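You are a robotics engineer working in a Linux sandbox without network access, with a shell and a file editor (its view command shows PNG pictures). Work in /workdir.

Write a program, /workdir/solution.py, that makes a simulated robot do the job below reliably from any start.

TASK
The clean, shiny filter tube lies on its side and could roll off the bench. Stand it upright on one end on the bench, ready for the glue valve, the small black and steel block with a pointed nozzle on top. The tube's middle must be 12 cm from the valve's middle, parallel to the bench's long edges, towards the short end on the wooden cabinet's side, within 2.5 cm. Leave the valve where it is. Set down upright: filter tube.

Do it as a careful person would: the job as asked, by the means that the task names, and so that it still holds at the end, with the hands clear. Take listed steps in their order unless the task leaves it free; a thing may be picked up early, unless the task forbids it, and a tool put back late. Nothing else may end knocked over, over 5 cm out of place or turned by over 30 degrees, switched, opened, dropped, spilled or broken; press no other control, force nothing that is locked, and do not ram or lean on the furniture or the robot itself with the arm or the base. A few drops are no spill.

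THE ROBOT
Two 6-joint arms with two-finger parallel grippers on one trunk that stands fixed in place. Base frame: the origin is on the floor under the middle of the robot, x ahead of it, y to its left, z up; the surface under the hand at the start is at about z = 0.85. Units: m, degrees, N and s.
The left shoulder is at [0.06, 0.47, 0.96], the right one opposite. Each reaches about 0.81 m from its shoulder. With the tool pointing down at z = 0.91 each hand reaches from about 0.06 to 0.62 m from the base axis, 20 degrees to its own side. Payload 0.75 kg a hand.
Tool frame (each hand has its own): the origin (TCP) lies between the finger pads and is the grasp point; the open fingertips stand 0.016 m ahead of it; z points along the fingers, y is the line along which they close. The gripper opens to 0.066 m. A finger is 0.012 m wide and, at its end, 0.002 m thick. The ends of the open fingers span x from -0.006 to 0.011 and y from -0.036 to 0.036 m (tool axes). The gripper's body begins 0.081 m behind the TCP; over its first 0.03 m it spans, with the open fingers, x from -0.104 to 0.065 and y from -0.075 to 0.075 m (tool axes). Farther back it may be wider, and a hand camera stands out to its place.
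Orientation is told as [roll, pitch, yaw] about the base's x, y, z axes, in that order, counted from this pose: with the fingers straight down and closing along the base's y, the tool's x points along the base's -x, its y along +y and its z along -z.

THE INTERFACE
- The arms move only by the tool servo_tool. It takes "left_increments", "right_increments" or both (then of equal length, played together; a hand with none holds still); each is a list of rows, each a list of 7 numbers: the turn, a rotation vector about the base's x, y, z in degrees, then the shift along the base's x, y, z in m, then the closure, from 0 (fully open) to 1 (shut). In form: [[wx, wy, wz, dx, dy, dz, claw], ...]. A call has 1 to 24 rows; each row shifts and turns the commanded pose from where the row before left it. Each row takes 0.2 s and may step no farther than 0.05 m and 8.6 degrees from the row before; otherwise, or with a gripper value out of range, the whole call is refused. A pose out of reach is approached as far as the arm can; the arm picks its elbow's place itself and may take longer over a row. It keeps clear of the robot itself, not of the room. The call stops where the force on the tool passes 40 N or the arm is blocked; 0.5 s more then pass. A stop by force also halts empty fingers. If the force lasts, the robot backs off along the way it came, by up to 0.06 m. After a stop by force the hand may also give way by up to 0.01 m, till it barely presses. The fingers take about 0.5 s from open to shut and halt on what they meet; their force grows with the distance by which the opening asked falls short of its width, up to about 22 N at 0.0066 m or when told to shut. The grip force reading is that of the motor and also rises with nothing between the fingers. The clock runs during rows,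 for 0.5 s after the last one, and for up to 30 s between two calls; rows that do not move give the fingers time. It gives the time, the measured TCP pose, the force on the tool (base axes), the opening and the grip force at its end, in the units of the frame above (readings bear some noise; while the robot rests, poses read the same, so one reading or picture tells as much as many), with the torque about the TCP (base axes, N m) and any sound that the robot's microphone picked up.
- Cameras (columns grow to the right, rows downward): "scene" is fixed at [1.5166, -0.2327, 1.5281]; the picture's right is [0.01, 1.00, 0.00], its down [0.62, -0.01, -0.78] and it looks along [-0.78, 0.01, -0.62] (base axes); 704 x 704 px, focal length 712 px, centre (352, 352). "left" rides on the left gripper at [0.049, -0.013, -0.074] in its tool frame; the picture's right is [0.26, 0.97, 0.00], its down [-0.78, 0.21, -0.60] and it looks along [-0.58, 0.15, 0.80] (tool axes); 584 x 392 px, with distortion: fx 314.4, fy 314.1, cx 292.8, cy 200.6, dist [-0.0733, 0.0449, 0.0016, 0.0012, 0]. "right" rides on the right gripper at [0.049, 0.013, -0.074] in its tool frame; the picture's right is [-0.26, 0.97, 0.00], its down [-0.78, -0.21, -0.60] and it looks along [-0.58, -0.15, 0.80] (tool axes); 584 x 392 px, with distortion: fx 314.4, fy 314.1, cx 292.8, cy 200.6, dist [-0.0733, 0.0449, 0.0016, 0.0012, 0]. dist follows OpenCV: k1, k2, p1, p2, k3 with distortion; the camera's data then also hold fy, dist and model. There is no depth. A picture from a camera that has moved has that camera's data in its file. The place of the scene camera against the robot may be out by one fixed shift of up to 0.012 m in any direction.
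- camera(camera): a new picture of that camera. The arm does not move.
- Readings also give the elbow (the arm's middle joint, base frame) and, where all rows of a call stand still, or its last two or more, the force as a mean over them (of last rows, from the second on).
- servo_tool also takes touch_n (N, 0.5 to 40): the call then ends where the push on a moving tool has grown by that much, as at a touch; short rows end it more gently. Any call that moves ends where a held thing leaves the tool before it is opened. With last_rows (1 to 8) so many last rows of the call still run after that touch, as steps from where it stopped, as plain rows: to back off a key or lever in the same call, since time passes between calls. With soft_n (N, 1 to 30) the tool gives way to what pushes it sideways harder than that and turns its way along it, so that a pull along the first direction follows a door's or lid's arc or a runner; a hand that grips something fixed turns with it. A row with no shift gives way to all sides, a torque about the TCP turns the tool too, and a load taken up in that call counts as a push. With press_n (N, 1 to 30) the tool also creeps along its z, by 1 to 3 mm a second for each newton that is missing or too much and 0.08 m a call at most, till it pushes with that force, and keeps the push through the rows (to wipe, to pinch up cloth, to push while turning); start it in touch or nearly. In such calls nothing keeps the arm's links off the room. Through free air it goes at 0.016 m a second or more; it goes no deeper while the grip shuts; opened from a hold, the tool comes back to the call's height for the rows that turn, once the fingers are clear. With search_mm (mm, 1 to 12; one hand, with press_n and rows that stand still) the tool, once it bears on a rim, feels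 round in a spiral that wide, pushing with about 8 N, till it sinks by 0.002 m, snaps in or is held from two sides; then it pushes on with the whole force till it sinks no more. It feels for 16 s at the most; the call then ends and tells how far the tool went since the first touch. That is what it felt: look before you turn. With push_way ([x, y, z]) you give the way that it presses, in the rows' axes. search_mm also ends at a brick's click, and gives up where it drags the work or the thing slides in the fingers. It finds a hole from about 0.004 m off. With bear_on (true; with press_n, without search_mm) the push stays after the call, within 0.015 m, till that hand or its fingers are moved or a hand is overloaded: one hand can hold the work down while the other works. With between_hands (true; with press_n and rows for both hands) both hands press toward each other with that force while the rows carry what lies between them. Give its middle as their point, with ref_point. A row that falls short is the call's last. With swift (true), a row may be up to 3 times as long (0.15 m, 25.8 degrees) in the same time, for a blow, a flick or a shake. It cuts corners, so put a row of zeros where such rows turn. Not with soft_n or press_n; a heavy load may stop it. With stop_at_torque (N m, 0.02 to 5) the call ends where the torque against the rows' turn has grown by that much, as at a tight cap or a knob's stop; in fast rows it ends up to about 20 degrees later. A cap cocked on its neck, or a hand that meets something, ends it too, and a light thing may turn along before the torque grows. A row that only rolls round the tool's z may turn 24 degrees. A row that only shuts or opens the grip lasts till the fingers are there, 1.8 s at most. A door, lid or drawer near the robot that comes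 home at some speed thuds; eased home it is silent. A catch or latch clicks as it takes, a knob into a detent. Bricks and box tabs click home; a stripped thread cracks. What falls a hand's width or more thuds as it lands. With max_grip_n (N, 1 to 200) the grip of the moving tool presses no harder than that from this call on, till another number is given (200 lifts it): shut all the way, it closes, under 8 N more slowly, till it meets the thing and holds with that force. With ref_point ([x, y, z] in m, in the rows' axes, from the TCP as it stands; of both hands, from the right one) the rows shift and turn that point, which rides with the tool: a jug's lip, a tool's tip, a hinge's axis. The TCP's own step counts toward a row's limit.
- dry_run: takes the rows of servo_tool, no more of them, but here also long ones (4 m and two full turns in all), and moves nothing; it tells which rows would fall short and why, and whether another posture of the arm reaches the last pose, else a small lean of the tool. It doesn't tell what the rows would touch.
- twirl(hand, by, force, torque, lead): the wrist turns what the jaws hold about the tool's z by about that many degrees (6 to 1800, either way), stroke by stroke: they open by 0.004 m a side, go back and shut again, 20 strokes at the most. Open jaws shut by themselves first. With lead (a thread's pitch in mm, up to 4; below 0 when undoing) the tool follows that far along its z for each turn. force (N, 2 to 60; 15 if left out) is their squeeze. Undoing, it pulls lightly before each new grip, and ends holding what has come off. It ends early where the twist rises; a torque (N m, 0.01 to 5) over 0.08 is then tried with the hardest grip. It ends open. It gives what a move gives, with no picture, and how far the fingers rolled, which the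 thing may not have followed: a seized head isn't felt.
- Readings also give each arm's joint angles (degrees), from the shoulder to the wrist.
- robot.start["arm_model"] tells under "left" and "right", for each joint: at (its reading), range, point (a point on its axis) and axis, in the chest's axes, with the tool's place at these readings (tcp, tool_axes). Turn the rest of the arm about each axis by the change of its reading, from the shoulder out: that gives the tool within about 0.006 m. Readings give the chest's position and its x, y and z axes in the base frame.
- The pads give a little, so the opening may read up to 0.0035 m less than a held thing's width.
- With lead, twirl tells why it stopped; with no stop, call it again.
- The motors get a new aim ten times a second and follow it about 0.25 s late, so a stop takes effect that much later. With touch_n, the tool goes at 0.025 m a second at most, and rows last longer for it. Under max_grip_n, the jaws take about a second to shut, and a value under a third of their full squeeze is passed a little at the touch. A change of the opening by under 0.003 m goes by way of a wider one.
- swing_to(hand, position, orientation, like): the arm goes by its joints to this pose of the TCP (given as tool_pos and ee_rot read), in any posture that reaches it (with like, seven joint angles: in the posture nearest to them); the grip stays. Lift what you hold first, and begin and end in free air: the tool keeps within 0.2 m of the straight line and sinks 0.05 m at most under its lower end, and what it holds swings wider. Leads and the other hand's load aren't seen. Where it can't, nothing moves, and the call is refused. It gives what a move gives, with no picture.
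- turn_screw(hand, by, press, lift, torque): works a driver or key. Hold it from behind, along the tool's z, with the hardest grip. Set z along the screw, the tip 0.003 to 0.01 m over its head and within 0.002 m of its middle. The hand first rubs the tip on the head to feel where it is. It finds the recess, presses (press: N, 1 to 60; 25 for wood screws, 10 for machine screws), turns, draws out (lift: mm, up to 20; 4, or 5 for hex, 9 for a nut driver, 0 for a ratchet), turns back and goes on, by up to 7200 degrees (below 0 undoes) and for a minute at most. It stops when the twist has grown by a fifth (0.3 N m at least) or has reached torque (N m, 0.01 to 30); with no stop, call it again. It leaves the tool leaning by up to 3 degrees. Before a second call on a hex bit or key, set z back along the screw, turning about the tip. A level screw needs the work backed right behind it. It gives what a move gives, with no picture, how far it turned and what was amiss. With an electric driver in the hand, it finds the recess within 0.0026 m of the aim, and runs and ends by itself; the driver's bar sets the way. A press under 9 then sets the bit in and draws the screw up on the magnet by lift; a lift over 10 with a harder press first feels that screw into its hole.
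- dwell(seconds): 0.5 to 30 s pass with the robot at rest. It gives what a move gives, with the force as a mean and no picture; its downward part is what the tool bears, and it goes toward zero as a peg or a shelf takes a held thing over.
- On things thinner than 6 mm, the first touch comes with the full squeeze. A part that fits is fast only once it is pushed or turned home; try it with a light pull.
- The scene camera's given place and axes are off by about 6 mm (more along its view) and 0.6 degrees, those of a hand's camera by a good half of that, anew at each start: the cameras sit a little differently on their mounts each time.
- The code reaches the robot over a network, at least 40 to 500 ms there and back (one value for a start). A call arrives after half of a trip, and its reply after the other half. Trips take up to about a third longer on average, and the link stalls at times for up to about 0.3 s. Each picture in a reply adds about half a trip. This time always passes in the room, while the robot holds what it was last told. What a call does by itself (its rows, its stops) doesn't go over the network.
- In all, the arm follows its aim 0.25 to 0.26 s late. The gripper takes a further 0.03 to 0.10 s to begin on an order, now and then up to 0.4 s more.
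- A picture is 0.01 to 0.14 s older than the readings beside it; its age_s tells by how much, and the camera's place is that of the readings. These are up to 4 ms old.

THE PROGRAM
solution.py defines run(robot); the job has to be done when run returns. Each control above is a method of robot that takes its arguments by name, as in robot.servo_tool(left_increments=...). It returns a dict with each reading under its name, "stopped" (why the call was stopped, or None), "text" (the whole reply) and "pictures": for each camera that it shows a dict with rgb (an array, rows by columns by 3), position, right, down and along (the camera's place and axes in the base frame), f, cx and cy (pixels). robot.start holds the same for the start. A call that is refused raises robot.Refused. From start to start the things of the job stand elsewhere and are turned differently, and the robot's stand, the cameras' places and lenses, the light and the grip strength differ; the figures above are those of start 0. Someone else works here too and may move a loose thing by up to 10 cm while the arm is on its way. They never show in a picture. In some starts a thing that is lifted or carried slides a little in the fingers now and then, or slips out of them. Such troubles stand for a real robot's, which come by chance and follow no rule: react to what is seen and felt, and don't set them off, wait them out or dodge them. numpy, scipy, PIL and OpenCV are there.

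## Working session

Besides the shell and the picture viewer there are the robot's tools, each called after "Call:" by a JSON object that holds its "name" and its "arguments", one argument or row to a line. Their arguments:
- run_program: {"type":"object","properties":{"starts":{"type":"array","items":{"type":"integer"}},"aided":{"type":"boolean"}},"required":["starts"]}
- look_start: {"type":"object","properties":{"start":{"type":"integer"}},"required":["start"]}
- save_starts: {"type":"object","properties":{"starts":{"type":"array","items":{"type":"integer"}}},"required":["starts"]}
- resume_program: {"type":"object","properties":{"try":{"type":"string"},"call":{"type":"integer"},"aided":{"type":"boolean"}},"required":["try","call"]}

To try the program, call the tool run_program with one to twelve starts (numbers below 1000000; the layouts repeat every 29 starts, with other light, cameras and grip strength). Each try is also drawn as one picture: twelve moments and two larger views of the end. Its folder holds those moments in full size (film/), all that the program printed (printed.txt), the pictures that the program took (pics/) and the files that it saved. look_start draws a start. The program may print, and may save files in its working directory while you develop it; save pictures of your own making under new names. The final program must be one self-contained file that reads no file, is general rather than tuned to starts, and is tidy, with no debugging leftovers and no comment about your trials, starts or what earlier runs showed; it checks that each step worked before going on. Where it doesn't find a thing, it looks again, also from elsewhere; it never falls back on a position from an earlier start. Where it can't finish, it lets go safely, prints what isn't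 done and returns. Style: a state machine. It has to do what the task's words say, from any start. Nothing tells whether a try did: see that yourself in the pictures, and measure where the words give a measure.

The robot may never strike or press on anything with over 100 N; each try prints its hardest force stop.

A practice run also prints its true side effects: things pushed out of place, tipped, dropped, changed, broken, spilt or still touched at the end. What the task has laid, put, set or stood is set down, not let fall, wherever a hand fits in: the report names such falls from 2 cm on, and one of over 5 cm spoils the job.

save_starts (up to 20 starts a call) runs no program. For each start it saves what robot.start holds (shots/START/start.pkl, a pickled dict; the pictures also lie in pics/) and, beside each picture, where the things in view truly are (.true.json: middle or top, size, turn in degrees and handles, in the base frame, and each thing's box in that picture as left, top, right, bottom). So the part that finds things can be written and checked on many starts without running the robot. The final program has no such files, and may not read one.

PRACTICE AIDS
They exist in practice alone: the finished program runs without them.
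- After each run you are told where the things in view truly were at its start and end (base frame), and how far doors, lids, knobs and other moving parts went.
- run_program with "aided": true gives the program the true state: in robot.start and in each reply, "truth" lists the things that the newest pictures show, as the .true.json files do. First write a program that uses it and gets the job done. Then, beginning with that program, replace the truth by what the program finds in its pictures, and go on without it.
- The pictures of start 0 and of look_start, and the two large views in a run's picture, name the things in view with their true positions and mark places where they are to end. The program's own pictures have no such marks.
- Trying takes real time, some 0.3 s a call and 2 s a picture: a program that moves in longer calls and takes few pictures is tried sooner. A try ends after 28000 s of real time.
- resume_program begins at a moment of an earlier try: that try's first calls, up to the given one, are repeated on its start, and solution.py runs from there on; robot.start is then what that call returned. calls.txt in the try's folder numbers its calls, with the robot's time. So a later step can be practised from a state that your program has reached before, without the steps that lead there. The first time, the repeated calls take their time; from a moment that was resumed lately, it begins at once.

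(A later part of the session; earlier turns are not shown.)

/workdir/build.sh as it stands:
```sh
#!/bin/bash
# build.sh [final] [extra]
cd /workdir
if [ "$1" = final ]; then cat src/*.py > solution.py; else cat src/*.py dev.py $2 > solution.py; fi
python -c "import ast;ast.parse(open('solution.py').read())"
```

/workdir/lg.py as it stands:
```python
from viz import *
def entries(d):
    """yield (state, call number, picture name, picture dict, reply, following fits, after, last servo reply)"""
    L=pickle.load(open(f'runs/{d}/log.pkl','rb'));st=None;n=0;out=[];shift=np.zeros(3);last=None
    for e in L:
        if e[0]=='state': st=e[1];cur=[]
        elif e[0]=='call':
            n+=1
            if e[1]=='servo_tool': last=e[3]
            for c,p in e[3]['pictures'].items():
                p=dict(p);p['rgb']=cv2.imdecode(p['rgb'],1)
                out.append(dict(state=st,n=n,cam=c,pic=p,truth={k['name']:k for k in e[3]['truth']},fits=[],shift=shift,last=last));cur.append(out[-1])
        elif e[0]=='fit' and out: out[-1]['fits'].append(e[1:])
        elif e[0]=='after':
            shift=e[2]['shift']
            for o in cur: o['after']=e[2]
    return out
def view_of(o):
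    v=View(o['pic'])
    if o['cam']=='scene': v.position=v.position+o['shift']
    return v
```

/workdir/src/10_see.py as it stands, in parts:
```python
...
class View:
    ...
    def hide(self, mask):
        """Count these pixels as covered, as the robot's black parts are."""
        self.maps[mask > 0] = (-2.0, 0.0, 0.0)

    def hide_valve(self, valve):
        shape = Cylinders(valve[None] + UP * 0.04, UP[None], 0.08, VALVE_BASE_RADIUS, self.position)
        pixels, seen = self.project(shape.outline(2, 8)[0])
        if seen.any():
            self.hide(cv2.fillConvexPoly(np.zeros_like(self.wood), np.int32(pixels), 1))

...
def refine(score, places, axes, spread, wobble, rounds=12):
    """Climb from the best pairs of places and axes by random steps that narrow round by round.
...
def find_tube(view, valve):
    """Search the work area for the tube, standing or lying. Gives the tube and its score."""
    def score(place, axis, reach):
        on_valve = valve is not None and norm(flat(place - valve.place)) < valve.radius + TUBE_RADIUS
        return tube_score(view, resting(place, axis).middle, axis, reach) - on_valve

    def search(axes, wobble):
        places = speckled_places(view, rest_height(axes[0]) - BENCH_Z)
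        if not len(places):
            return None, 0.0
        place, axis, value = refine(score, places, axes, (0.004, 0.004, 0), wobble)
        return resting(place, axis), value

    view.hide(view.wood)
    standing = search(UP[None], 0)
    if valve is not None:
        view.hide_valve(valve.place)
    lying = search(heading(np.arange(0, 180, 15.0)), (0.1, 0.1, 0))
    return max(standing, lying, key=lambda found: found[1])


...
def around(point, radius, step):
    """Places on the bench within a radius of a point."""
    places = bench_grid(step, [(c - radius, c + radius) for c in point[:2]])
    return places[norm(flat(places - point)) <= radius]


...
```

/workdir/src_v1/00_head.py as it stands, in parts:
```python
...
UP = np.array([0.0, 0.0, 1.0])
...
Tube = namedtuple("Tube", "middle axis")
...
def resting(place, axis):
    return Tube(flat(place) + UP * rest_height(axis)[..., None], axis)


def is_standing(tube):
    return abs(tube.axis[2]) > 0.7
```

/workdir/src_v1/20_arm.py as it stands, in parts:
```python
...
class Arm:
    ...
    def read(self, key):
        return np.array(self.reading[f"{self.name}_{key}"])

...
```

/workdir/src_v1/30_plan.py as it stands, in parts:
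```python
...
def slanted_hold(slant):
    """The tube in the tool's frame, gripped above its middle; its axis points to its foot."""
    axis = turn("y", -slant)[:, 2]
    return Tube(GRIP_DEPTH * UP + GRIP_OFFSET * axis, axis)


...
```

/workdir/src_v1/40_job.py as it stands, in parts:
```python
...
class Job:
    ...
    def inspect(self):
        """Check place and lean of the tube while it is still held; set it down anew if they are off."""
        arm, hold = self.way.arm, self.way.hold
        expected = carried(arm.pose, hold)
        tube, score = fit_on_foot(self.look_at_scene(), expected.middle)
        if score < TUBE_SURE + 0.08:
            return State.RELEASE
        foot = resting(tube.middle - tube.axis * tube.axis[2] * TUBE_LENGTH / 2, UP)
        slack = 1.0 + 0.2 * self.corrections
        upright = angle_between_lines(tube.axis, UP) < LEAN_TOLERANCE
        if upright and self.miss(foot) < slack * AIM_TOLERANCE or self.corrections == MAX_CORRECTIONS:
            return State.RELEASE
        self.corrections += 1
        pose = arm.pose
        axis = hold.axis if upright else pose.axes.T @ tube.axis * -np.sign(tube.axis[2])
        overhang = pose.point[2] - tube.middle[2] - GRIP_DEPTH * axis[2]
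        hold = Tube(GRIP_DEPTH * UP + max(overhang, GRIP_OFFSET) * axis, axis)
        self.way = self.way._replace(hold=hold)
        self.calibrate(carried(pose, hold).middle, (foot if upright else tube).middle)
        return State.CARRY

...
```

```bash
cd /workdir; cp src_v1/10_see.py src/10_see.py
python - <<'E'
s=open('src/10_see.py').read()
s=s.replace("""    def hide_valve(self, valve):""","""    def level_blacks(self):
        \"\"\"Take the contrast out of black parts, so that no spot on the gripper passes for the tube's bore.\"\"\"
        self.maps[..., 0] = np.maximum(self.maps[..., 0], -1.3)

    def hide_valve(self, valve):""")
s=s.replace("""    view.hide(view.wood)
    place, axis, value = refine(score, around(foot""","""    view.hide(view.wood)
    view.level_blacks()
    place, axis, value = refine(score, around(foot""")
open('src/10_see.py','w').write(s)
E
export OMP_NUM_THREADS=1; time python b1.py foot
```

```text
foot 40 score [0.529 0.628 0.678] err [  3.663   7.204 240.252] lean err [-2.517 -1.701 -0.101  1.519  3.499]
    ('006_start4', 72) [ 0.76 11.93  1.71  1.  ]
    ('007_start28', 82) [  0.66 240.25   6.69   6.  ]
    ('008_start18', 59) [ 0.67 11.09  3.36  0.  ]
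    ('008_start18', 84) [0.66 9.74 2.1  1.  ]
    ('008_start9', 80) [0.53 0.7  5.25 7.  ]
real	0m8.308s
user	0m15.574s
sys	0m0.401s
```

```bash
cd /workdir; sed -i 's/if score < TUBE_SURE + 0.08:/if score < TUBE_SURE:/' src/40_job.py
cat > tw_regrip.py <<'E'


def TWEAK(job):
    goal, release = job.goal, job.release
    k = int(job.robot.start['left_tool_pos'][0] * 1e4) % 4
    off = [np.array(v) for v in ((0.035, 0, 0), (-0.035, 0.0, 0), (0, 0.035, 0), (0.01, -0.028, 0))][k]
    job.goal = lambda: resting(goal().middle + off, UP)
    def g():
        standing = is_standing(job.tube)
        r = release()
        if standing: job.goal = goal
        return r
    job.release = g
E
./build.sh dev tw_regrip.py
```

```text
(no output)
```

Call:
{"name": "run_program", "arguments": {
  "starts": [20,21,22,23,24,25,26,9],
  "aided": true
}}

```text
start 20: the program ran to its end; ended at 122 s after 103 calls; force stops 0; side effects: none; picture: runs/009_start20/film.png
truly, at the start (base frame, m): filter screen middle [0.443, 0.12, 0.864], turned -90.0 degrees; bench middle top [0.8, -0.13, 0.85], turned -90.0 degrees; glue valve nozzle middle [0.475, -0.094, 0.935], turned -90.0 degrees; glue valve middle [0.475, -0.093, 0.886], turned -90.0 degrees
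truly, at the end (base frame, m): filter screen middle [0.472, 0.025, 0.907], turned 13.0 degrees; bench middle top [0.8, -0.13, 0.85], turned -90.0 degrees; glue valve nozzle middle [0.475, -0.094, 0.935], turned -90.0 degrees; glue valve middle [0.475, -0.093, 0.886], turned -90.0 degrees; parts scale tare button middle [0.524, -0.6, 0.869], slid to -0.0 (shut 0.0, open 0.002)
truly, parts that move: parts scale tare button slides from 0 (shut) to 2 (open) mm: -0 at the start, -0 to -0 on the way, -0 at the end; discs drawer slides from 0 (shut) to 190 (open) mm: 0 at the start, 0 to 0 on the way, 0 at the end; seals drawer slides from 0 (shut) to 190 (open) mm: 0 at the start, 0 to 0 on the way, 0 at the end; needle case lid turns from 0 (shut) to 170 (open) degrees: -0 at the start, -0 to -0 on the way, -0 at the end; needle case lid turns from 0 (shut) to 170 (open) degrees: -0 at the start, -0 to -0 on the way, -0 at the end; needle case lid turns from 0 (shut) to 170 (open) degrees: -0 at the start, -0 to -0 on the way, -0 at the end; nozzle case lid turns from 0 (shut) to 170 (open) degrees: -0 at the start, -0 to -0 on the way, -0 at the end; needle case lid turns from 0 (shut) to 170 (open) degrees: -0 at the start, -0 to -0 on the way, -0 at the end
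Done: the filter tube stands 4 mm from its place beside the valve.
surv plan appr plan appr alig grip carr set_ insp carr set_ insp rele surv plan appr plan appr alig grip carr set_ insp rele surv

start 21: the program ran to its end; ended at 126 s after 104 calls; force stops 0; side effects: none; picture: runs/009_start21/film.png
truly, at the start (base frame, m): filter screen middle [0.443, 0.17, 0.864], turned -90.0 degrees; bench middle top [0.8, -0.08, 0.85], turned -90.0 degrees; glue valve nozzle middle [0.471, -0.047, 0.935], turned -90.0 degrees; glue valve middle [0.471, -0.046, 0.886], turned -90.0 degrees
truly, at the end (base frame, m): filter screen middle [0.47, 0.075, 0.907], turned 9.0 degrees; bench middle top [0.8, -0.08, 0.85], turned -90.0 degrees; glue valve nozzle middle [0.471, -0.047, 0.935], turned -90.0 degrees
truly, parts that move: discs drawer slides from 0 (shut) to 190 (open) mm: 0 at the start, 0 to 0 on the way, 0 at the end; seals drawer slides from 0 (shut) to 190 (open) mm: 0 at the start, 0 to 0 on the way, 0 at the end; needle case lid turns from 0 (shut) to 170 (open) degrees: -0 at the start, -0 to -0 on the way, -0 at the end; needles drawer slides from 0 (shut) to 190 (open) mm: 0 at the start, 0 to 0 on the way, 0 at the end; needle case lid turns from 0 (shut) to 170 (open) degrees: -0 at the start, -0 to -0 on the way, -0 at the end; needle case lid turns from 0 (shut) to 170 (open) degrees: -0 at the start, -0 to -0 on the way, -0 at the end; nozzle case lid turns from 0 (shut) to 170 (open) degrees: -0 at the start, -0 to -0 on the way, -0 at the end; needle case lid turns from 0 (shut) to 170 (open) degrees: -0 at the start, -0 to -0 on the way, -0 at the end
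Done: the filter tube stands 5 mm from its place beside the valve.
surv plan appr plan appr alig grip carr set_ insp carr set_ insp rele surv plan appr alig grip carr set_ insp rele surv

start 22: the program ran to its end; ended at 190 s after 180 calls; force stops 0; side effects: none; picture: runs/009_start22/film.png
truly, at the start (base frame, m): filter screen middle [0.443, 0.17, 0.864], turned -90.0 degrees; bench middle top [0.8, -0.08, 0.85], turned -90.0 degrees; glue valve nozzle middle [0.606, -0.232, 0.935], turned -90.0 degrees; glue valve middle [0.606, -0.231, 0.886], turned -90.0 degrees
truly, at the end (base frame, m): filter screen middle [0.598, -0.112, 0.907], turned 93.0 degrees; bench middle top [0.8, -0.08, 0.85], turned -90.0 degrees; parts scale tare button middle [0.524, -0.55, 0.869], slid to -0.0 (shut 0.0, open 0.002); glue valve nozzle middle [0.606, -0.232, 0.935], turned -90.0 degrees
truly, parts that move: parts scale tare button slides from 0 (shut) to 2 (open) mm: -0 at the start, -0 to -0 on the way, -0 at the end; discs drawer slides from 0 (shut) to 190 (open) mm: 0 at the start, 0 to 0 on the way, 0 at the end; seals drawer slides from 0 (shut) to 190 (open) mm: 0 at the start, 0 to 0 on the way, 0 at the end; needle case lid turns from 0 (shut) to 170 (open) degrees: -0 at the start, -0 to -0 on the way, -0 at the end; needles drawer slides from 0 (shut) to 190 (open) mm: 0 at the start, 0 to 0 on the way, 0 at the end; needle case lid turns from 0 (shut) to 170 (open) degrees: -0 at the start, -0 to -0 on the way, -0 at the end; needle case lid turns from 0 (shut) to 170 (open) degrees: -0 at the start, -0 to -0 on the way, -0 at the end; needle case lid turns from 0 (shut) to 170 (open) degrees: -0 at the start, -0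 to -0 on the way, -0 at the end
Done: the filter tube stands 6 mm from its place beside the valve.
surv plan appr plan appr alig grip carr set_ rele surv plan appr plan appr alig grip carr set_ insp carr set_ insp rele surv plan appr alig grip carr set_ insp carr set_ insp rele surv

start 23: the program ran to its end; ended at 128 s after 130 calls; force stops 0; side effects: none; picture: runs/009_start23/film.png
truly, at the start (base frame, m): filter screen middle [0.443, 0.17, 0.864], turned -90.0 degrees; bench middle top [0.8, -0.08, 0.85], turned -90.0 degrees; glue valve nozzle middle [0.576, -0.053, 0.935], turned -90.0 degrees; glue valve middle [0.576, -0.052, 0.886], turned -90.0 degrees
truly, at the end (base frame, m): filter screen middle [0.572, 0.072, 0.907], turned 26.0 degrees; bench middle top [0.8, -0.08, 0.85], turned -90.0 degrees; parts scale tare button middle [0.524, -0.55, 0.869], slid to -0.0 (shut 0.0, open 0.002)
truly, parts that move: parts scale tare button slides from 0 (shut) to 2 (open) mm: -0 at the start, -0 to -0 on the way, -0 at the end; discs drawer slides from 0 (shut) to 190 (open) mm: 0 at the start, 0 to 0 on the way, 0 at the end; seals drawer slides from 0 (shut) to 190 (open) mm: 0 at the start, 0 to 0 on the way, 0 at the end; needle case lid turns from 0 (shut) to 170 (open) degrees: -0 at the start, -0 to -0 on the way, -0 at the end; needle case lid turns from 0 (shut) to 170 (open) degrees: -0 at the start, -0 to -0 on the way, -0 at the end; needle case lid turns from 0 (shut) to 170 (open) degrees: -0 at the start, -0 to -0 on the way, -0 at the end; nozzle case lid turns from 0 (shut) to 170 (open) degrees: -0 at the start, -0 to -0 on the way, -0 at the end
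Done: the filter tube stands 3 mm from its place beside the valve.
surv plan appr plan appr alig grip carr set_ insp carr set_ insp rele surv plan appr alig grip carr set_ insp carr set_ insp rele surv

start 24: the program ran to its end; ended at 155 s after 117 calls; force stops 0; side effects: none; picture: runs/009_start24/film.png
truly, at the start (base frame, m): filter screen middle [0.443, 0.17, 0.864], turned -90.0 degrees; bench middle top [0.8, -0.08, 0.85], turned -90.0 degrees; glue valve nozzle middle [0.545, -0.123, 0.935], turned -90.0 degrees; glue valve middle [0.545, -0.122, 0.886], turned -90.0 degrees
truly, at the end (base frame, m): filter screen middle [0.546, 0.001, 0.907], turned -163.0 degrees; bench middle top [0.8, -0.08, 0.85], turned -90.0 degrees; parts scale tare button middle [0.524, -0.55, 0.869], slid to -0.0 (shut 0.0, open 0.002); glue valve nozzle middle [0.545, -0.123, 0.935], turned -90.0 degrees; glue valve middle [0.545, -0.122, 0.886], turned -90.0 degrees
truly, parts that move: parts scale tare button slides from 0 (shut) to 2 (open) mm: -0 at the start, -0 to -0 on the way, -0 at the end; discs drawer slides from 0 (shut) to 190 (open) mm: 0 at the start, 0 to 0 on the way, 0 at the end; seals drawer slides from 0 (shut) to 190 (open) mm: 0 at the start, 0 to 0 on the way, 0 at the end; needle case lid turns from 0 (shut) to 170 (open) degrees: -0 at the start, -0 to -0 on the way, -0 at the end; needle case lid turns from 0 (shut) to 170 (open) degrees: -0 at the start, -0 to -0 on the way, -0 at the end; needle case lid turns from 0 (shut) to 170 (open) degrees: -0 at the start, -0 to -0 on the way, -0 at the end; nozzle case lid turns from 0 (shut) to 170 (open) degrees: -0 at the start, -0 to -0 on the way, -0 at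 the end
Done: the filter tube stands 2 mm from its place beside the valve.
surv plan appr alig plan appr plan appr alig grip carr set_ insp carr set_ insp rele surv plan appr alig grip carr set_ insp rele surv

start 25: the program ran to its end; ended at 206 s after 138 calls; force stops 0; side effects: none; picture: runs/009_start25/film.png
truly, at the start (base frame, m): filter screen middle [0.443, 0.12, 0.864], turned -90.0 degrees; bench middle top [0.8, -0.13, 0.85], turned -90.0 degrees; glue valve nozzle middle [0.625, -0.25, 0.935], turned -90.0 degrees; glue valve middle [0.625, -0.249, 0.886], turned -90.0 degrees; valve needle middle [0.785, -0.183, 0.856], turned -89.0 degrees; valve needle middle [0.788, -0.231, 0.856], turned -89.0 degrees; valve needle middle [0.788, -0.135, 0.856], turned -89.0 degrees; needle case lid middle [0.785, -0.184, 0.863], turned to -0.0 degrees (shut 0.0, open 170.0)
truly, at the end (base frame, m): filter screen middle [0.631, -0.128, 0.907], turned 93.0 degrees; bench middle top [0.8, -0.13, 0.85], turned -90.0 degrees; parts scale tare button middle [0.524, -0.6, 0.869], slid to -0.0 (shut 0.0, open 0.002); glue valve nozzle middle [0.625, -0.25, 0.935], turned -90.0 degrees
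truly, parts that move: needle case lid turns from 0 (shut) to 170 (open) degrees: -0 at the start, -0 to -0 on the way, -0 at the end; parts scale tare button slides from 0 (shut) to 2 (open) mm: -0 at the start, -0 to -0 on the way, -0 at the end; discs drawer slides from 0 (shut) to 190 (open) mm: 0 at the start, 0 to 0 on the way, 0 at the end; seals drawer slides from 0 (shut) to 190 (open) mm: 0 at the start, 0 to 0 on the way, 0 at the end; needle case lid turns from 0 (shut) to 170 (open) degrees: -0 at the start, -0 to -0 on the way, -0 at the end; needle case lid turns from 0 (shut) to 170 (open) degrees: -0 at the start, -0 to -0 on the way, -0 at the end; needle case lid turns from 0 (shut) to 170 (open) degrees: -0 at the start, -0 to -0 on the way, -0 at the end; nozzle case lid turns from 0 (shut) to 170 (open) degrees: -0 at the start, -0 to -0 on the way, -0 at the end
Done: the filter tube stands 5 mm from its place beside the valve.
surv plan appr plan appr alig grip carr set_ rele surv plan appr plan appr alig grip carr set_ insp rele surv plan appr alig grip carr set_ insp rele surv

start 26: the program ran to its end; ended at 152 s after 118 calls; force stops 0; side effects: none; picture: runs/009_start26/film.png
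truly, at the start (base frame, m): filter screen middle [0.443, 0.02, 0.864], turned -90.0 degrees; bench middle top [0.8, -0.23, 0.85], turned -90.0 degrees; glue valve nozzle middle [0.502, -0.136, 0.935], turned -90.0 degrees; glue valve middle [0.502, -0.135, 0.886], turned -90.0 degrees
truly, at the end (base frame, m): filter screen middle [0.504, -0.021, 0.907], turned 15.0 degrees; bench middle top [0.8, -0.23, 0.85], turned -90.0 degrees; glue valve nozzle middle [0.502, -0.136, 0.935], turned -90.0 degrees; glue valve middle [0.502, -0.135, 0.886], turned -90.0 degrees
truly, parts that move: discs drawer slides from 0 (shut) to 190 (open) mm: 0 at the start, 0 to 0 on the way, 0 at the end; seals drawer slides from 0 (shut) to 190 (open) mm: 0 at the start, 0 to 0 on the way, 0 at the end; needle case lid turns from 0 (shut) to 170 (open) degrees: -0 at the start, -0 to -0 on the way, -0 at the end; needle case lid turns from 0 (shut) to 170 (open) degrees: -0 at the start, -0 to -0 on the way, -0 at the end; needle case lid turns from 0 (shut) to 170 (open) degrees: -0 at the start, -0 to -0 on the way, -0 at the end; nozzle case lid turns from 0 (shut) to 170 (open) degrees: -0 at the start, -0 to -0 on the way, -0 at the end; coils drawer slides from 0 (shut) to 190 (open) mm: 0 at the start, 0 to 0 on the way, 0 at the end; screens drawer slides from 0 (shut) to 190 (open) mm: 0 at the start, 0 to 0 on the way, 0 at the end
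Done: the filter tube stands 9 mm from its place beside the valve.
surv plan appr plan appr alig grip carr set_ insp carr set_ insp rele surv plan appr alig grip carr set_ insp rele surv

start 9: the program ran to its end; ended at 244 s after 211 calls; force stops 0; side effects: none; picture: runs/009_start9/film.png
truly, at the start (base frame, m): filter screen middle [0.443, 0.17, 0.864], turned -90.0 degrees; bench middle top [0.8, -0.08, 0.85], turned -90.0 degrees; glue valve nozzle middle [0.505, -0.165, 0.935], turned -90.0 degrees; glue valve middle [0.505, -0.164, 0.886], turned -90.0 degrees; seals drawer middle [0.815, 0.289, 0.987], slid to 0.0 (shut 0.0, open 0.19); discs drawer middle [0.815, 0.289, 0.896], slid to 0.0 (shut 0.0, open 0.19); coils drawer middle [0.813, 0.489, 0.987], slid to 0.0 (shut 0.0, open 0.19)
truly, at the end (base frame, m): filter screen middle [0.51, -0.044, 0.907], turned -33.0 degrees; bench middle top [0.8, -0.08, 0.85], turned -90.0 degrees; glue valve nozzle middle [0.505, -0.165, 0.935], turned -90.0 degrees; glue valve middle [0.505, -0.164, 0.886], turned -90.0 degrees; parts scale tare button middle [0.524, -0.55, 0.869], slid to -0.0 (shut 0.0, open 0.002)
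truly, parts that move: seals drawer slides from 0 (shut) to 190 (open) mm: 0 at the start, 0 to 0 on the way, 0 at the end; discs drawer slides from 0 (shut) to 190 (open) mm: 0 at the start, 0 to 0 on the way, 0 at the end; coils drawer slides from 0 (shut) to 190 (open) mm: 0 at the start, 0 to 0 on the way, 0 at the end; parts scale tare button slides from 0 (shut) to 2 (open) mm: -0 at the start, -0 to -0 on the way, -0 at the end; needle case lid turns from 0 (shut) to 170 (open) degrees: -0 at the start, -0 to -0 on the way, -0 at the end; needle case lid turns from 0 (shut) to 170 (open) degrees: -0 at the start, -0 to -0 on the way, -0 at the end; needle case lid turns from 0 (shut) to 170 (open) degrees: -0 at the start, -0 to -0 on the way, -0 at the end; needle case lid turns from 0 (shut) to 170 (open) degrees: -0 at the start, -0 to -0 on the way, -0 at the end
Done: the filter tube stands 6 mm from its place beside the valve.
surv plan appr alig grip carr !the tube is not in the fingers reco surv plan appr alig grip carr !the left arm was stopped: stopped in row 9 (left hand): the held thing left the tool; the  reco surv plan appr alig grip carr !the left arm was stopped: stopped in row 8 (left hand): the held thing left the tool; the  reco surv plan appr plan appr alig grip carr set_ insp carr set_ insp rele surv plan appr alig grip carr set_ insp carr set_ insp rele surv
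```

```bash
cd /workdir; python show.py 009_start9 -v | cut -c1-330 | head -120; cat runs/009_start9/calls.txt | sed -n 20,30p | cut -c1-300
```

```text
runs/009_start9
  SURVEY T(443 170 14) y0 t90 valve (511 -167) 0.79; _tube (449 170 14) yaw-1 tilt0 0.72;
  PLAN 
    #2 t4.5 r n14 d(-43 -283 9) c0.0 -> (233 -368 223) w66.1 F[8. 7. 7.] T(443 170 14) y0 t90 left c1.5 th60 (449 170 14) yaw-1 tilt0 az-180
  APPROACH 
    #3 t7.4 l n11 d(-64 -111 -97) c0.0 -> (359 172 80) w66.1 F[ 10. -15.  -2.] T(443 170 14) y0 t90 T(443 170 14) y0 t90 _hand (464 179 -1) yaw3 tilt2 0.84; T(443 170 14) y0 t90 valve (511 -167) 0.79; _tube (449 169 14) yaw-0 tilt0 0.72; shift(15 9)
  ALIGN 
    #6 t10.4 l n3 d(49 3 -35) c0.0 -> (403 178 54) w66.1 F[-9. 11.  2.] T(443 170 14) y0 t90 T(443 170 14) y0 t90 _hand (462 177 1) yaw4 tilt2 0.88;
  GRIP 
    #8 t12.1 l n2 d(38 -2 -30) c0.0 -> (442 176 23) w66.1 F[-10.   9.   2.] T(443 170 14) y0 t90 
    #13 t16.6 l n1 d(0 0 15) c0.0 -> (444 174 19) w66.1 F[-4.  5. -3.] T(443 170 14) y0 t90 
    #14 t18.3 l n2 d(0 0 0) c1.0 -> (444 175 19) w27.8 F[-5.  6. -0.] T(443 172 15) y0 t90 19.1/4 18.5/8 18.6/9 18.5/14 | #14 t18 p(444 175 19) w27.8 T(443 172 15) y0 t90
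  CARRY 
    #15 t19.3 l n1 d(0 -0 25) c1.0 -> (442 176 28) w27.8 F[ -1.   1. -11.] T(442 173 24) y0 t89 
    #16 t20.2 l n1 d(1 -0 16) c1.0 -> (445 174 45) w17.8 F[-1.  1. -9.] T(445 173 14) y0 t90 !!the tube is not in the fingers left c1.6 th60 (536 -66 57) lean0 az-68 | #16 t20 p(445 174 45) w17.8 T(445 173 14) y0 t90
  RECOVER 
    #17 t21.5 l n2 d(0 0 0) c0.5 -> (446 174 48) w36.2 F[ 2. -4. -7.] T(445 174 15) y0 t90 
    #18 t22.8 l n2 d(0 0 0) c0.0 -> (446 174 49) w66.0 F[ 4. -2. -6.] T(445 174 15) y0 t90 
    #19 t23.7 l n1 d(0 0 25) c0.0 -> (445 175 70) w66.0 F[-0.  1. -9.] T(445 174 15) y0 t90 
    #20 t25.3 l n4 d(-69 -6 63) c0.0 -> (382 166 143) w66.0 F[ 10. -13.  -1.] T(445 174 15) y0 t90
  SURVEY T(445 174 15) y0 t90 valve (526 -158) 0.79; _tube (466 183 14) yaw0 tilt0 0.75;
  PLAN left c1.6 th60 (466 183 14) yaw0 tilt0 az-180
  APPROACH 
    #22 t27.7 l n4 d(-5 17 -54) c0.0 -> (372 183 90) w66.0 F[  9. -13.  -1.] T(445 174 15) y0 t90 T(445 174 15) y0 t90 _hand (466 181 -2) yaw4 tilt2 0.85; T(445 174 15) y0 t90 valve (526 -158) 0.79; _tube (466 182 14) yaw0 tilt0 0.75; shift(15 8)
  ALIGN 
    #25 t30.8 l n3 d(38 -6 -47) c0.0 -> (408 181 51) w66.0 F[-10.  10.   2.] T(445 174 15) y0 t90 T(445 174 15) y0 t90 _hand (464 180 2) yaw3 tilt2 0.88;
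  GRIP 
    #27 t32.4 l n2 d(36 -2 -27) c0.0 -> (444 178 23) w66.0 F[-10.  10.   4.] T(445 174 15) y0 t90 
    #32 t36.9 l n1 d(0 0 14) c0.0 -> (446 175 19) w66.2 F[ 0.  2. -1.] T(445 174 15) y0 t90 
    #33 t38.4 l n2 d(0 0 0) c1.0 -> (446 176 18) w27.4 F[ 6. -7.  3.] T(445 173 15) y0 t90 21.3/3 18.8/7 18.4/10 18.4/14 | #33 t38 p(446 176 18) w27.4 T(445 173 15) y0 t90
  CARRY 
    #34 t39.3 l n1 d(0 -0 26) c1.0 -> (443 179 29) w27.4 F[ -1.   1. -10.] T(442 176 25) y0 t89 
    #35 t40.2 l n1 d(3 -3 15) c1.0 -> (446 178 43) w27.4 F[ 2. -1. -9.] T(445 175 39) y0 t90 
    #36 t42.6 l n19 d(88 -241 57) c1.0 -> (470 71 78) w0.0 F[ 15. -16.  -2.] T(484 72 15) y19 t90 STOP stopped in row 9 (left hand): the held thing left the tool; the commanded pose is now the measured one !!the left arm was stopped: stopped in row 9 (left hand): the held thing left the tool; the commanded pose is now the measur
  RECOVER 
    #37 t44.0 l n2 d(0 0 0) c0.5 -> (469 72 77) w36.0 F[ 16. -16.  -2.] T(486 66 15) y19 t90 
    #38 t45.2 l n2 d(0 0 0) c0.0 -> (469 73 78) w66.0 F[ 12. -11.  -3.] T(486 66 15) y19 t90 
    #39 t46.1 l n1 d(0 0 25) c0.0 -> (469 73 97) w66.0 F[-1.  1. -9.] T(486 66 15) y19 t90 
    #40 t47.6 l n4 d(-53 6 78) c0.0 -> (422 74 184) w66.0 F[ 13. -15.   3.] T(486 66 15) y19 t90
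  SURVEY T(486 66 15) y19 t90 valve (526 -159) 0.79; _tube (508 72 14) yaw21 tilt0 0.63;
  PLAN left c1.8 th60 (508 72 14) yaw21 tilt0 az-180
  APPROACH 
    #42 t51.4 l n11 d(2 -34 -95) c0.0 -> (418 46 104) w66.0 F[-12.  22.  -5.] T(486 66 15) y19 t90 
    #43 t52.3 l n1 d(6 -6 -15) c0.0 -> (424 41 88) w66.0 F[-12.  22.  -3.] T(486 66 15) y19 t90 T(486 66 15) y19 t90 _hand (501 79 -1) yaw21 tilt2 0.84; T(486 66 15) y19 t90 valve (526 -159) 0.79; _tube (508 72 14) yaw21 tilt0 0.63; shift(8 15)
  ALIGN 
    #46 t55.2 l n2 d(25 18 -44) c0.0 -> (447 55 49) w66.0 F[ 2. -4.  6.] T(486 66 15) y19 t90 T(486 66 15) y19 t90 _hand (500 78 3) yaw22 tilt1 0.84;
  GRIP 
    #48 t56.8 l n2 d(34 15 -24) c0.0 -> (479 73 21) w66.0 F[-14.  18.   2.] T(486 66 15) y19 t90 
    #49 t57.6 l n1 d(2 -3 5) c0.0 -> (484 70 24) w66.0 F[-15.  20.  -1.] T(486 66 15) y19 t90 
    #55 t62.9 l n1 d(0 0 17) c0.0 -> (484 68 19) w65.9 F[-6.  6. -0.] T(486 66 15) y19 t90 
    #56 t64.3 l n2 d(0 0 0) c1.0 -> (483 70 19) w27.5 F[-10.  14.  -0.] T(485 68 15) y19 t90 23.9/3 21.4/6 18.6/7 18.7/10 18.5/14 | #56 t64 p(483 70 19) w27.5 T(485 68 15) y19 t90
  CARRY 
    #57 t65.4 l n2 d(0 -0 33) c1.0 -> (483 71 35) w27.5 F[-5.  8. -7.] T(486 70 30) y19 t90 
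    #58 t66.2 l n1 d(0 -1 17) c1.0 -> (484 70 44) w27.5 F[-0.  1. -9.] T(486 68 39) y19 t90 
    #59 t68.5 l n19 d(44 -126 56) c1.0 -> (471 18 86) w0.1 F[  9. -11.   4.] T(504 -4 15) y24 t90 STOP stopped in row 8 (left hand): the held thing left the tool; the commanded pose is now the measured one !!the left arm was stopped: stopped in row 8 (left hand): the held thing left the tool; the commanded pose is now the measur
  RECOVER 
    #60 t69.8 l n2 d(0 0 0) c0.5 -> (470 19 85) w36.2 F[ 7. -7.  2.] T(508 -13 15) y24 t90 
    #61 t71.0 l n2 d(0 0 0) c0.0 -> (470 20 85) w66.2 F[-8.  8. -3.] T(508 -13 15) y24 t90 
    #62 t72.0 l n1 d(0 0 25) c0.0 -> (470 21 108) w66.2 F[-15.  18.  -8.] T(508 -13 15) y24 t90 
    #63 t73.4 l n4 d(-39 -3 81) c0.0 -> (432 15 171) w66.2 F[-0.  1. -8.] T(508 -13 15) y24 t90
  SURVEY T(508 -13 15) y24 t90 valve (519 -152) 0.78; _tube (523 -1 14) yaw25 tilt0 0.64;
  PLAN 
    #65 t79.3 l n21 d(-198 355 49) c0.0 -> (235 367 249) w66.2 F[ 9. -5.  7.] T(508 -13 15) y24 t90 
    #66 t80.2 l n1 d(-2 3 0) c0.0 -> (232 371 250) w66.2 F[ 9. -3. 10.] T(508 -13 15) y24 t90 right c4.3 th52 (523 -1 14) yaw25 tilt0 az-180
  APPROACH 
    #67 t85.7 r n24 d(200 325 -145) c0.0 -> (429 -51 74) w66.1 F[ -7. -12.   3.] T(508 -13 15) y24 t90 
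    #68 t86.6 r n1 d(0 0 0) c0.0 -> (429 -50 73) w66.1 F[ -8. -10.   2.] T(508 -13 15) y24 t90 
    #69 t87.5 r n1 d(4 7 5) c0.0 -> (431 -41 78) w66.1 F[ -9. -12.   1.] T(508 -13 15) y24 t90 T(508 -13 15) y24 t90 _hand (526 -38 -1) yaw21 tilt-1 0.78; T(508 -13 15) y24 t90 valve (519 -152) 0.78; _tube (523 -0 14) yaw25 tilt0 0.63; shift(10 -23)
  PLAN right c4.4 th60 (526 -38 -1) yaw21 tilt-0 az-180
  APPROACH 
    #72 t91.7 r n3 d(11 -30 -5) c0.0 -> (444 -68 73) w66.1 F[-7. -6.  1.] T(508 -13 15) y24 t90 T(508 -13 15) y24 t90 _hand (521 -32 2) yaw22 tilt-1 0.80; T(508 -13 15) y24 t90 valve (521 -190) 0.79; _tube (526 -39 14) yaw25 tilt0 0.64; shift(6 -16)
  ALIGN 
    #75 t94.6 r n2 d(25 16 -26) c0.0 -> (471 -53 46) w66.1 F[-12. -12.   0.] T(508 -13 15) y24 t90 T(508 -13 15) y24 t90 _hand (521 -33 7) yaw21 tilt-2 0.80;
  GRIP 
    #77 t96.2 r n2 d(31 13 -17) c0.0 -> (501 -41 29) w66.1 F[-13. -16.  -1.] T(508 -13 15) y24 t90 
    #84 t102.5 r n1 d(0 0 15) c0.0 -> (502 -39 17) w65.9 F[-4. -6.  0.] T(508 -13 15) y24 t90 
    #85 t103.9 r n2 d(0 0 0) c1.0 -> (502 -40 17) w28.1 F[-0.  0. -1.] T(511 -18 14) y26 t90 24.5/2 23.9/6 21.1/6 17.1/6 16.9/9 16.8/15 | #85 t104 p(502 -40 17) w28.1 T(511 -18 14) y26 t90
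  CARRY 
    #86 t105.7 r n1 d(-0 -0 27) c1.0 -> (499 -43 22) w28.1 F[ 0. -1. -8.] T(509 -22 19) y27 t89 
    #87 t106.6 r n1 d(3 3 22) c1.0 -> (501 -40 40) w28.1 F[ 4.  5. -6.] T(510 -19 38) y25 t90 
    #88 t112.1 r n24 d(21 -52 79) c1.0 -> (530 -86 127) w28.1 F[14. 18. -2.] T(528 -65 121) y52 t5 
    #89 t113.0 r n1 d(0 0 -20) c1.0 -> (529 -88 118) w28.1 F[ 9. 11.  1.] T(526 -67 111) y52 t5 
    #90 t113.9 r n1 d(-7 -3 0) c1.0 -> (523 -91 107) w28.1 F[13. 16. -4.] T(520 -67 100) y55 t7 right c3.0 th60 (526 -91 57) lean0 az-1 | #90 t114 p(523 -91 107) w28.1 T(520 -67 100) y55 t7
  SET_DOWN 
    #110 t131.7 r n1 d(0 0 18) c1.0 -> (522 -90 67) w28.1 F[1. 0. 1.] T(517 -63 58) y57 t7 106.9/-4 106.9/-2 106.8/-0 105.9/1 105.5/3 103.1/3 103.3/5 100.5/5 96.6/5 93.0/5 89.5/5 84.6/5 82.0/6 77.6/5 73.6/5 68.2/5 67.3/6 67.3/8 67.2/10 | #110 t132 p(522 -90 67) w28.1 T(517 -63 58) y57 t7
  INSPECT T(517 -63 58) y57 t7 valve (517 -183) 0.78; _foot (529 -78 58) lean4 0.56; shift(-1 -29)
  CARRY 
    #112 t133.5 r n2 d(0 0 36) c1.0 -> (519 -92 82) w28.0 F[-0. -0. -8.] T(515 -67 73) y57 t6 
    #113 t134.4 r n1 d(3 2 21) c1.0 -> (521 -90 102) w28.0 F[ 2.  1. -8.] T(518 -64 94) y57 t7 
    #114 t135.7 r n3 d(-6 -14 -2) c1.0 -> (517 -100 118) w28.0 F[ 7.  9. -1.] T(514 -75 110) y55 t8 right c2.7 th60 (519 -104 57) lean0 az-1 | #114 t136 p(517 -100 118) w28.0 T(514 -75 110) y55 t8
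  SET_DOWN 
    #134 t153.4 r n1 d(0 0 18) c1.0 -> (519 -100 67) w28.0 F[2. 1. 2.] T(515 -73 58) y57 t7 117.7/2 117.9/3 117.5/5 113.0/5 110.6/6 107.0/5 102.9/4 99.3/5 94.6/4 90.6/5 87.2/5 81.7/5 78.0/5 74.4/4 70.0/5 67.5/6 67.3/8 67.2/10 67.1/11 | #134 t153 p(519 -100 67) w28.0 T(515 -73 58) y57 t7
  INSPECT T(514 -73 58) y57 t7 valve (510 -196) 0.77; _foot (520 -102 58) lean5 0.61; shift(-1 -29)
  RELEASE 
    #136 t155.4 r n2 d(0 0 0) c0.5 -> (518 -101 65) w36.0 F[ 4.  6. -0.] T(522 -73 57) y57 t0 
    #137 t156.7 r n2 d(0 0 0) c0.0 -> (517 -101 64) w66.1 F[-2. -4.  0.] T(522 -73 57) y57 t0 
    #138 t157.6 r n1 d(0 0 25) c0.0 -> (516 -102 70) w66.1 F[ 1. -0. -8.] T(522 -73 57) y57 t0 
    #139 t158.5 r n1 d(1 1 20) c0.0 -> (518 -101 89) w66.1 F[ 1.  1. -8.] T(522 -73 57) y57 t0 
    #140 t160.0 r n4 d(-73 -0 58) c0.0 -> (449 -97 157) w66.1 F[ 9. 14. -4.] T(522 -73 57) y57 t0 
    #141 t165.4 r n24 d(-133 -254 51) c0.0 -> (317 -350 223) w66.1 F[10.  9.  3.] T(522 -73 57) y57 t0 
    #142 t167.9 r n9 d(-83 -19 12) c0.0 -> (234 -371 240) w66.1 F[9. 5. 5.] T(522 -73 57) y57 t0 
    #143 t168.8 r n1 d(-1 1 0) c0.0 -> (231 -370 239) w66.1 F[7. 7. 8.] T(522 -73 57) y57 t0 | #143 t169 p(231 -370 239) w66.1 T(522 -73 57) y57 t0
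  SURVEY T(522 -73 57) y57 t0 valve (510 -196) 0.79; _tube (528 -104 57) lean0 0.70;
  PLAN right c2.6 th52 (528 -104 57) lean0 az-12
  APPROACH 
    #145 t175.3 r n24 d(223 214 -58) c0.0 -> (452 -162 177) w66.1 F[-10. -12.  -2.] T(522 -73 57) y57 t0 
    #146 t177.5 r n7 d(12 65 -25) c0.0 -> (464 -97 150) w66.1 F[ -9. -15.  -1.] T(522 -73 57) y57 t0 T(522 -73 57) y57 t0 _hand (522 -89 38) lean5 0.79; T(522 -73 57) y57 t0 valve (510 -196) 0.79; _tube (528 -104 57) lean0 0.71; shift(-7 -13)
  ALIGN 
    #149 t180.0 r n2 d(18 16 -51) c0.0 -> (480 -80 100) w66.1 F[-10. -13.   1.] T(522 -73 57) y57 t0 T(522 -73 57) y57 t0 _hand (524 -92 42) lean5 0.83;
  GRIP 
    #151 t181.5 r n2 d(40 -12 -36) c0.0 -> (521 -92 64) w66.1 F[-11. -14.   3.] T(522 -73 57) y57 t0 
    #152 t182.8 r n2 d(0 0 0) c1.0 -> (522 -90 64) w27.8 F[ -9. -10.   3.] T(522 -70 57) y57 t2 | #152 t183 p(522 -90 64) w27.8 T(522 -70 57) y57 t2
  CARRY 
    #153 t184.1 r n3 d(0 -0 62) c1.0 -> (524 -89 99) w27.8 F[ 1.  1. -8.] T(524 -70 93) y56 t4 
    #154 t185.0 r n1 d(-2 -2 27) c1.0 -> (525 -90 128) w27.8 F[ 3.  3. -6.] T(525 -71 122) y56 t2 
    #155 t186.5 r n4 d(-25 29 -28) c1.0 -> (498 -62 122) w27.5 F[3. 5. 4.] T(498 -41 116) y58 t2 
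    #156 t187.4 r n1 d(1 2 0) c1.0 -> (498 -61 123) w27.5 F[-11. -17.  -2.] T(497 -41 117) y59 t0 right c0.1 th52 (503 -61 57) lean0 az-7 | #156 t187 p(498 -61 123) w27.5 T(497 -41 117) y59 t0
  SET_DOWN 
    #176 t205.4 r n1 d(0 0 18) c1.0 -> (498 -60 65) w27.5 F[-4. -8. -1.] T(497 -38 57) y59 t1 121.6/2 120.8/5 116.6/5 113.2/5 108.9/6 104.8/5 101.2/5 96.5/5 92.8/5 88.1/5 83.5/6 81.5/5 77.6/5 74.2/5 69.6/5 65.5/6 64.6/8 64.4/9 64.6/11 | #176 t205 p(498 -60 65) w27.5 T(497 -38 57) y59 t1
  INSPECT T(497 -38 57) y59 t1 valve (504 -181) 0.78; _foot (496 -52 58) lean4 0.61; shift(2 -24)
20 25.3 s servo_tool
21 25.4 s camera
22 27.7 s servo_tool
23 27.8 s camera
24 28.8 s camera
25 30.8 s servo_tool
26 31.0 s camera
27 32.4 s servo_tool
28 33.3 s servo_tool
29 34.1 s servo_tool
30 35.1 s servo_tool
```

View /workdir/runs/009_start9/film.png

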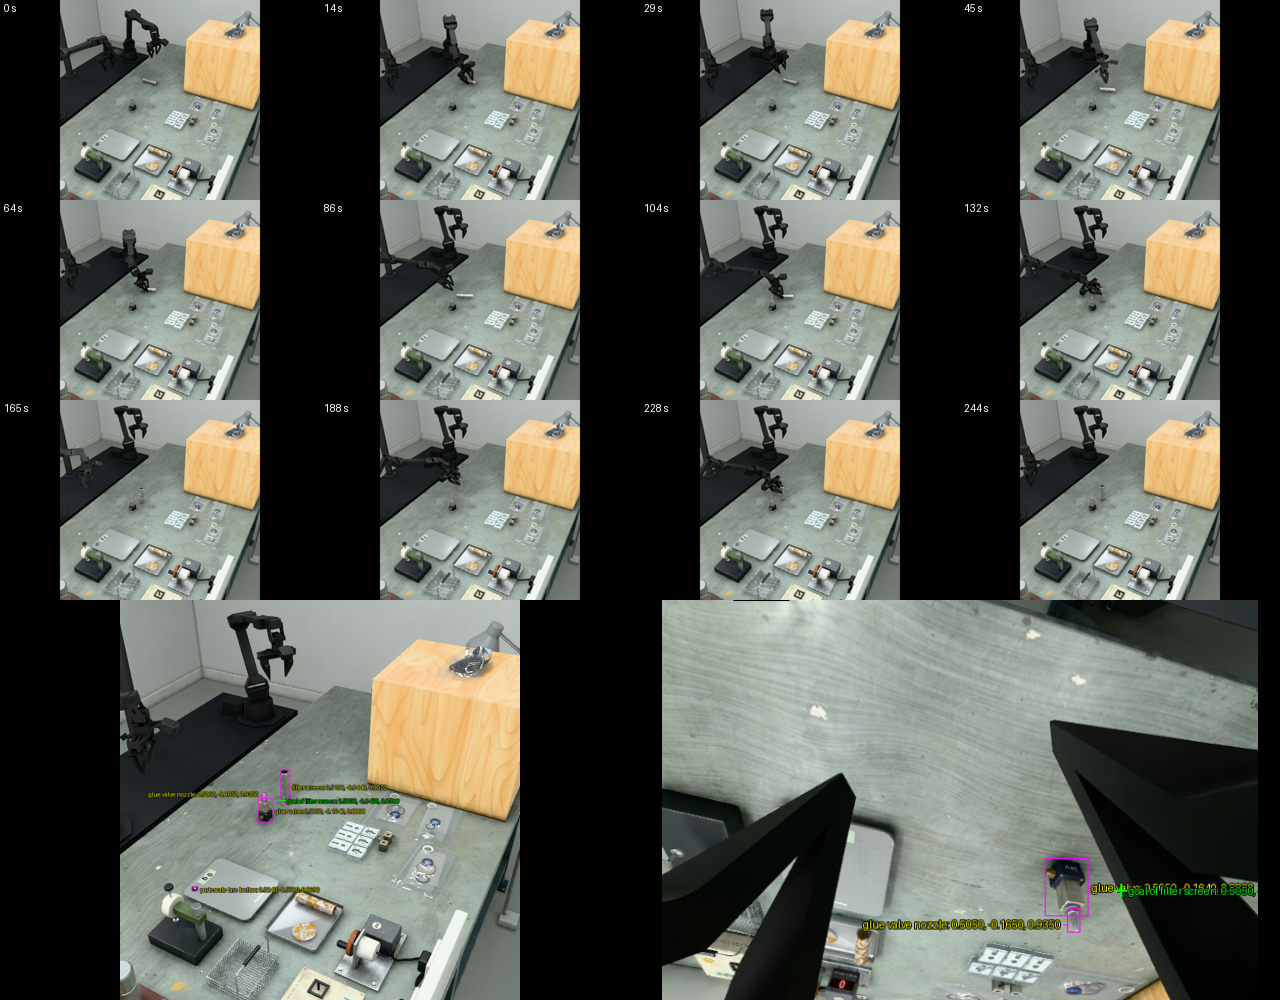

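```bash
cd /workdir; cat > tw_lean.py <<'E'


def TWEAK(job):
    grip = job.grip
    k = int(job.robot.start['left_tool_pos'][0] * 1e4 + job.robot.start['left_tool_pos'][1] * 1e4) % 6
    deg, slide = [(15, 0), (-15, 0), (25, 0.0), (-25, 0), (10, -0.025), (-10, 0.025)][k]
    print('tweak', deg, slide)
    done = []
    def g():
        if not done:
            # really grip the tube at another slant and place than the program believes
            believed = job.way.hold
            slant = np.degrees(np.arccos(believed.axis[2]))
            real = slanted_hold(min(slant + max(deg, 0), 90))
            job.way = job.way._replace(hold=Tube(real.middle + slide * real.axis, real.axis))
            r = grip()
            job.way = job.way._replace(hold=slanted_hold(slant - min(deg, 0)))
            if slant < 65: done.append(1)
            return r
        return grip()
    job.grip = g
E
./build.sh dev tw_lean.py
```

```text
(no output)
```

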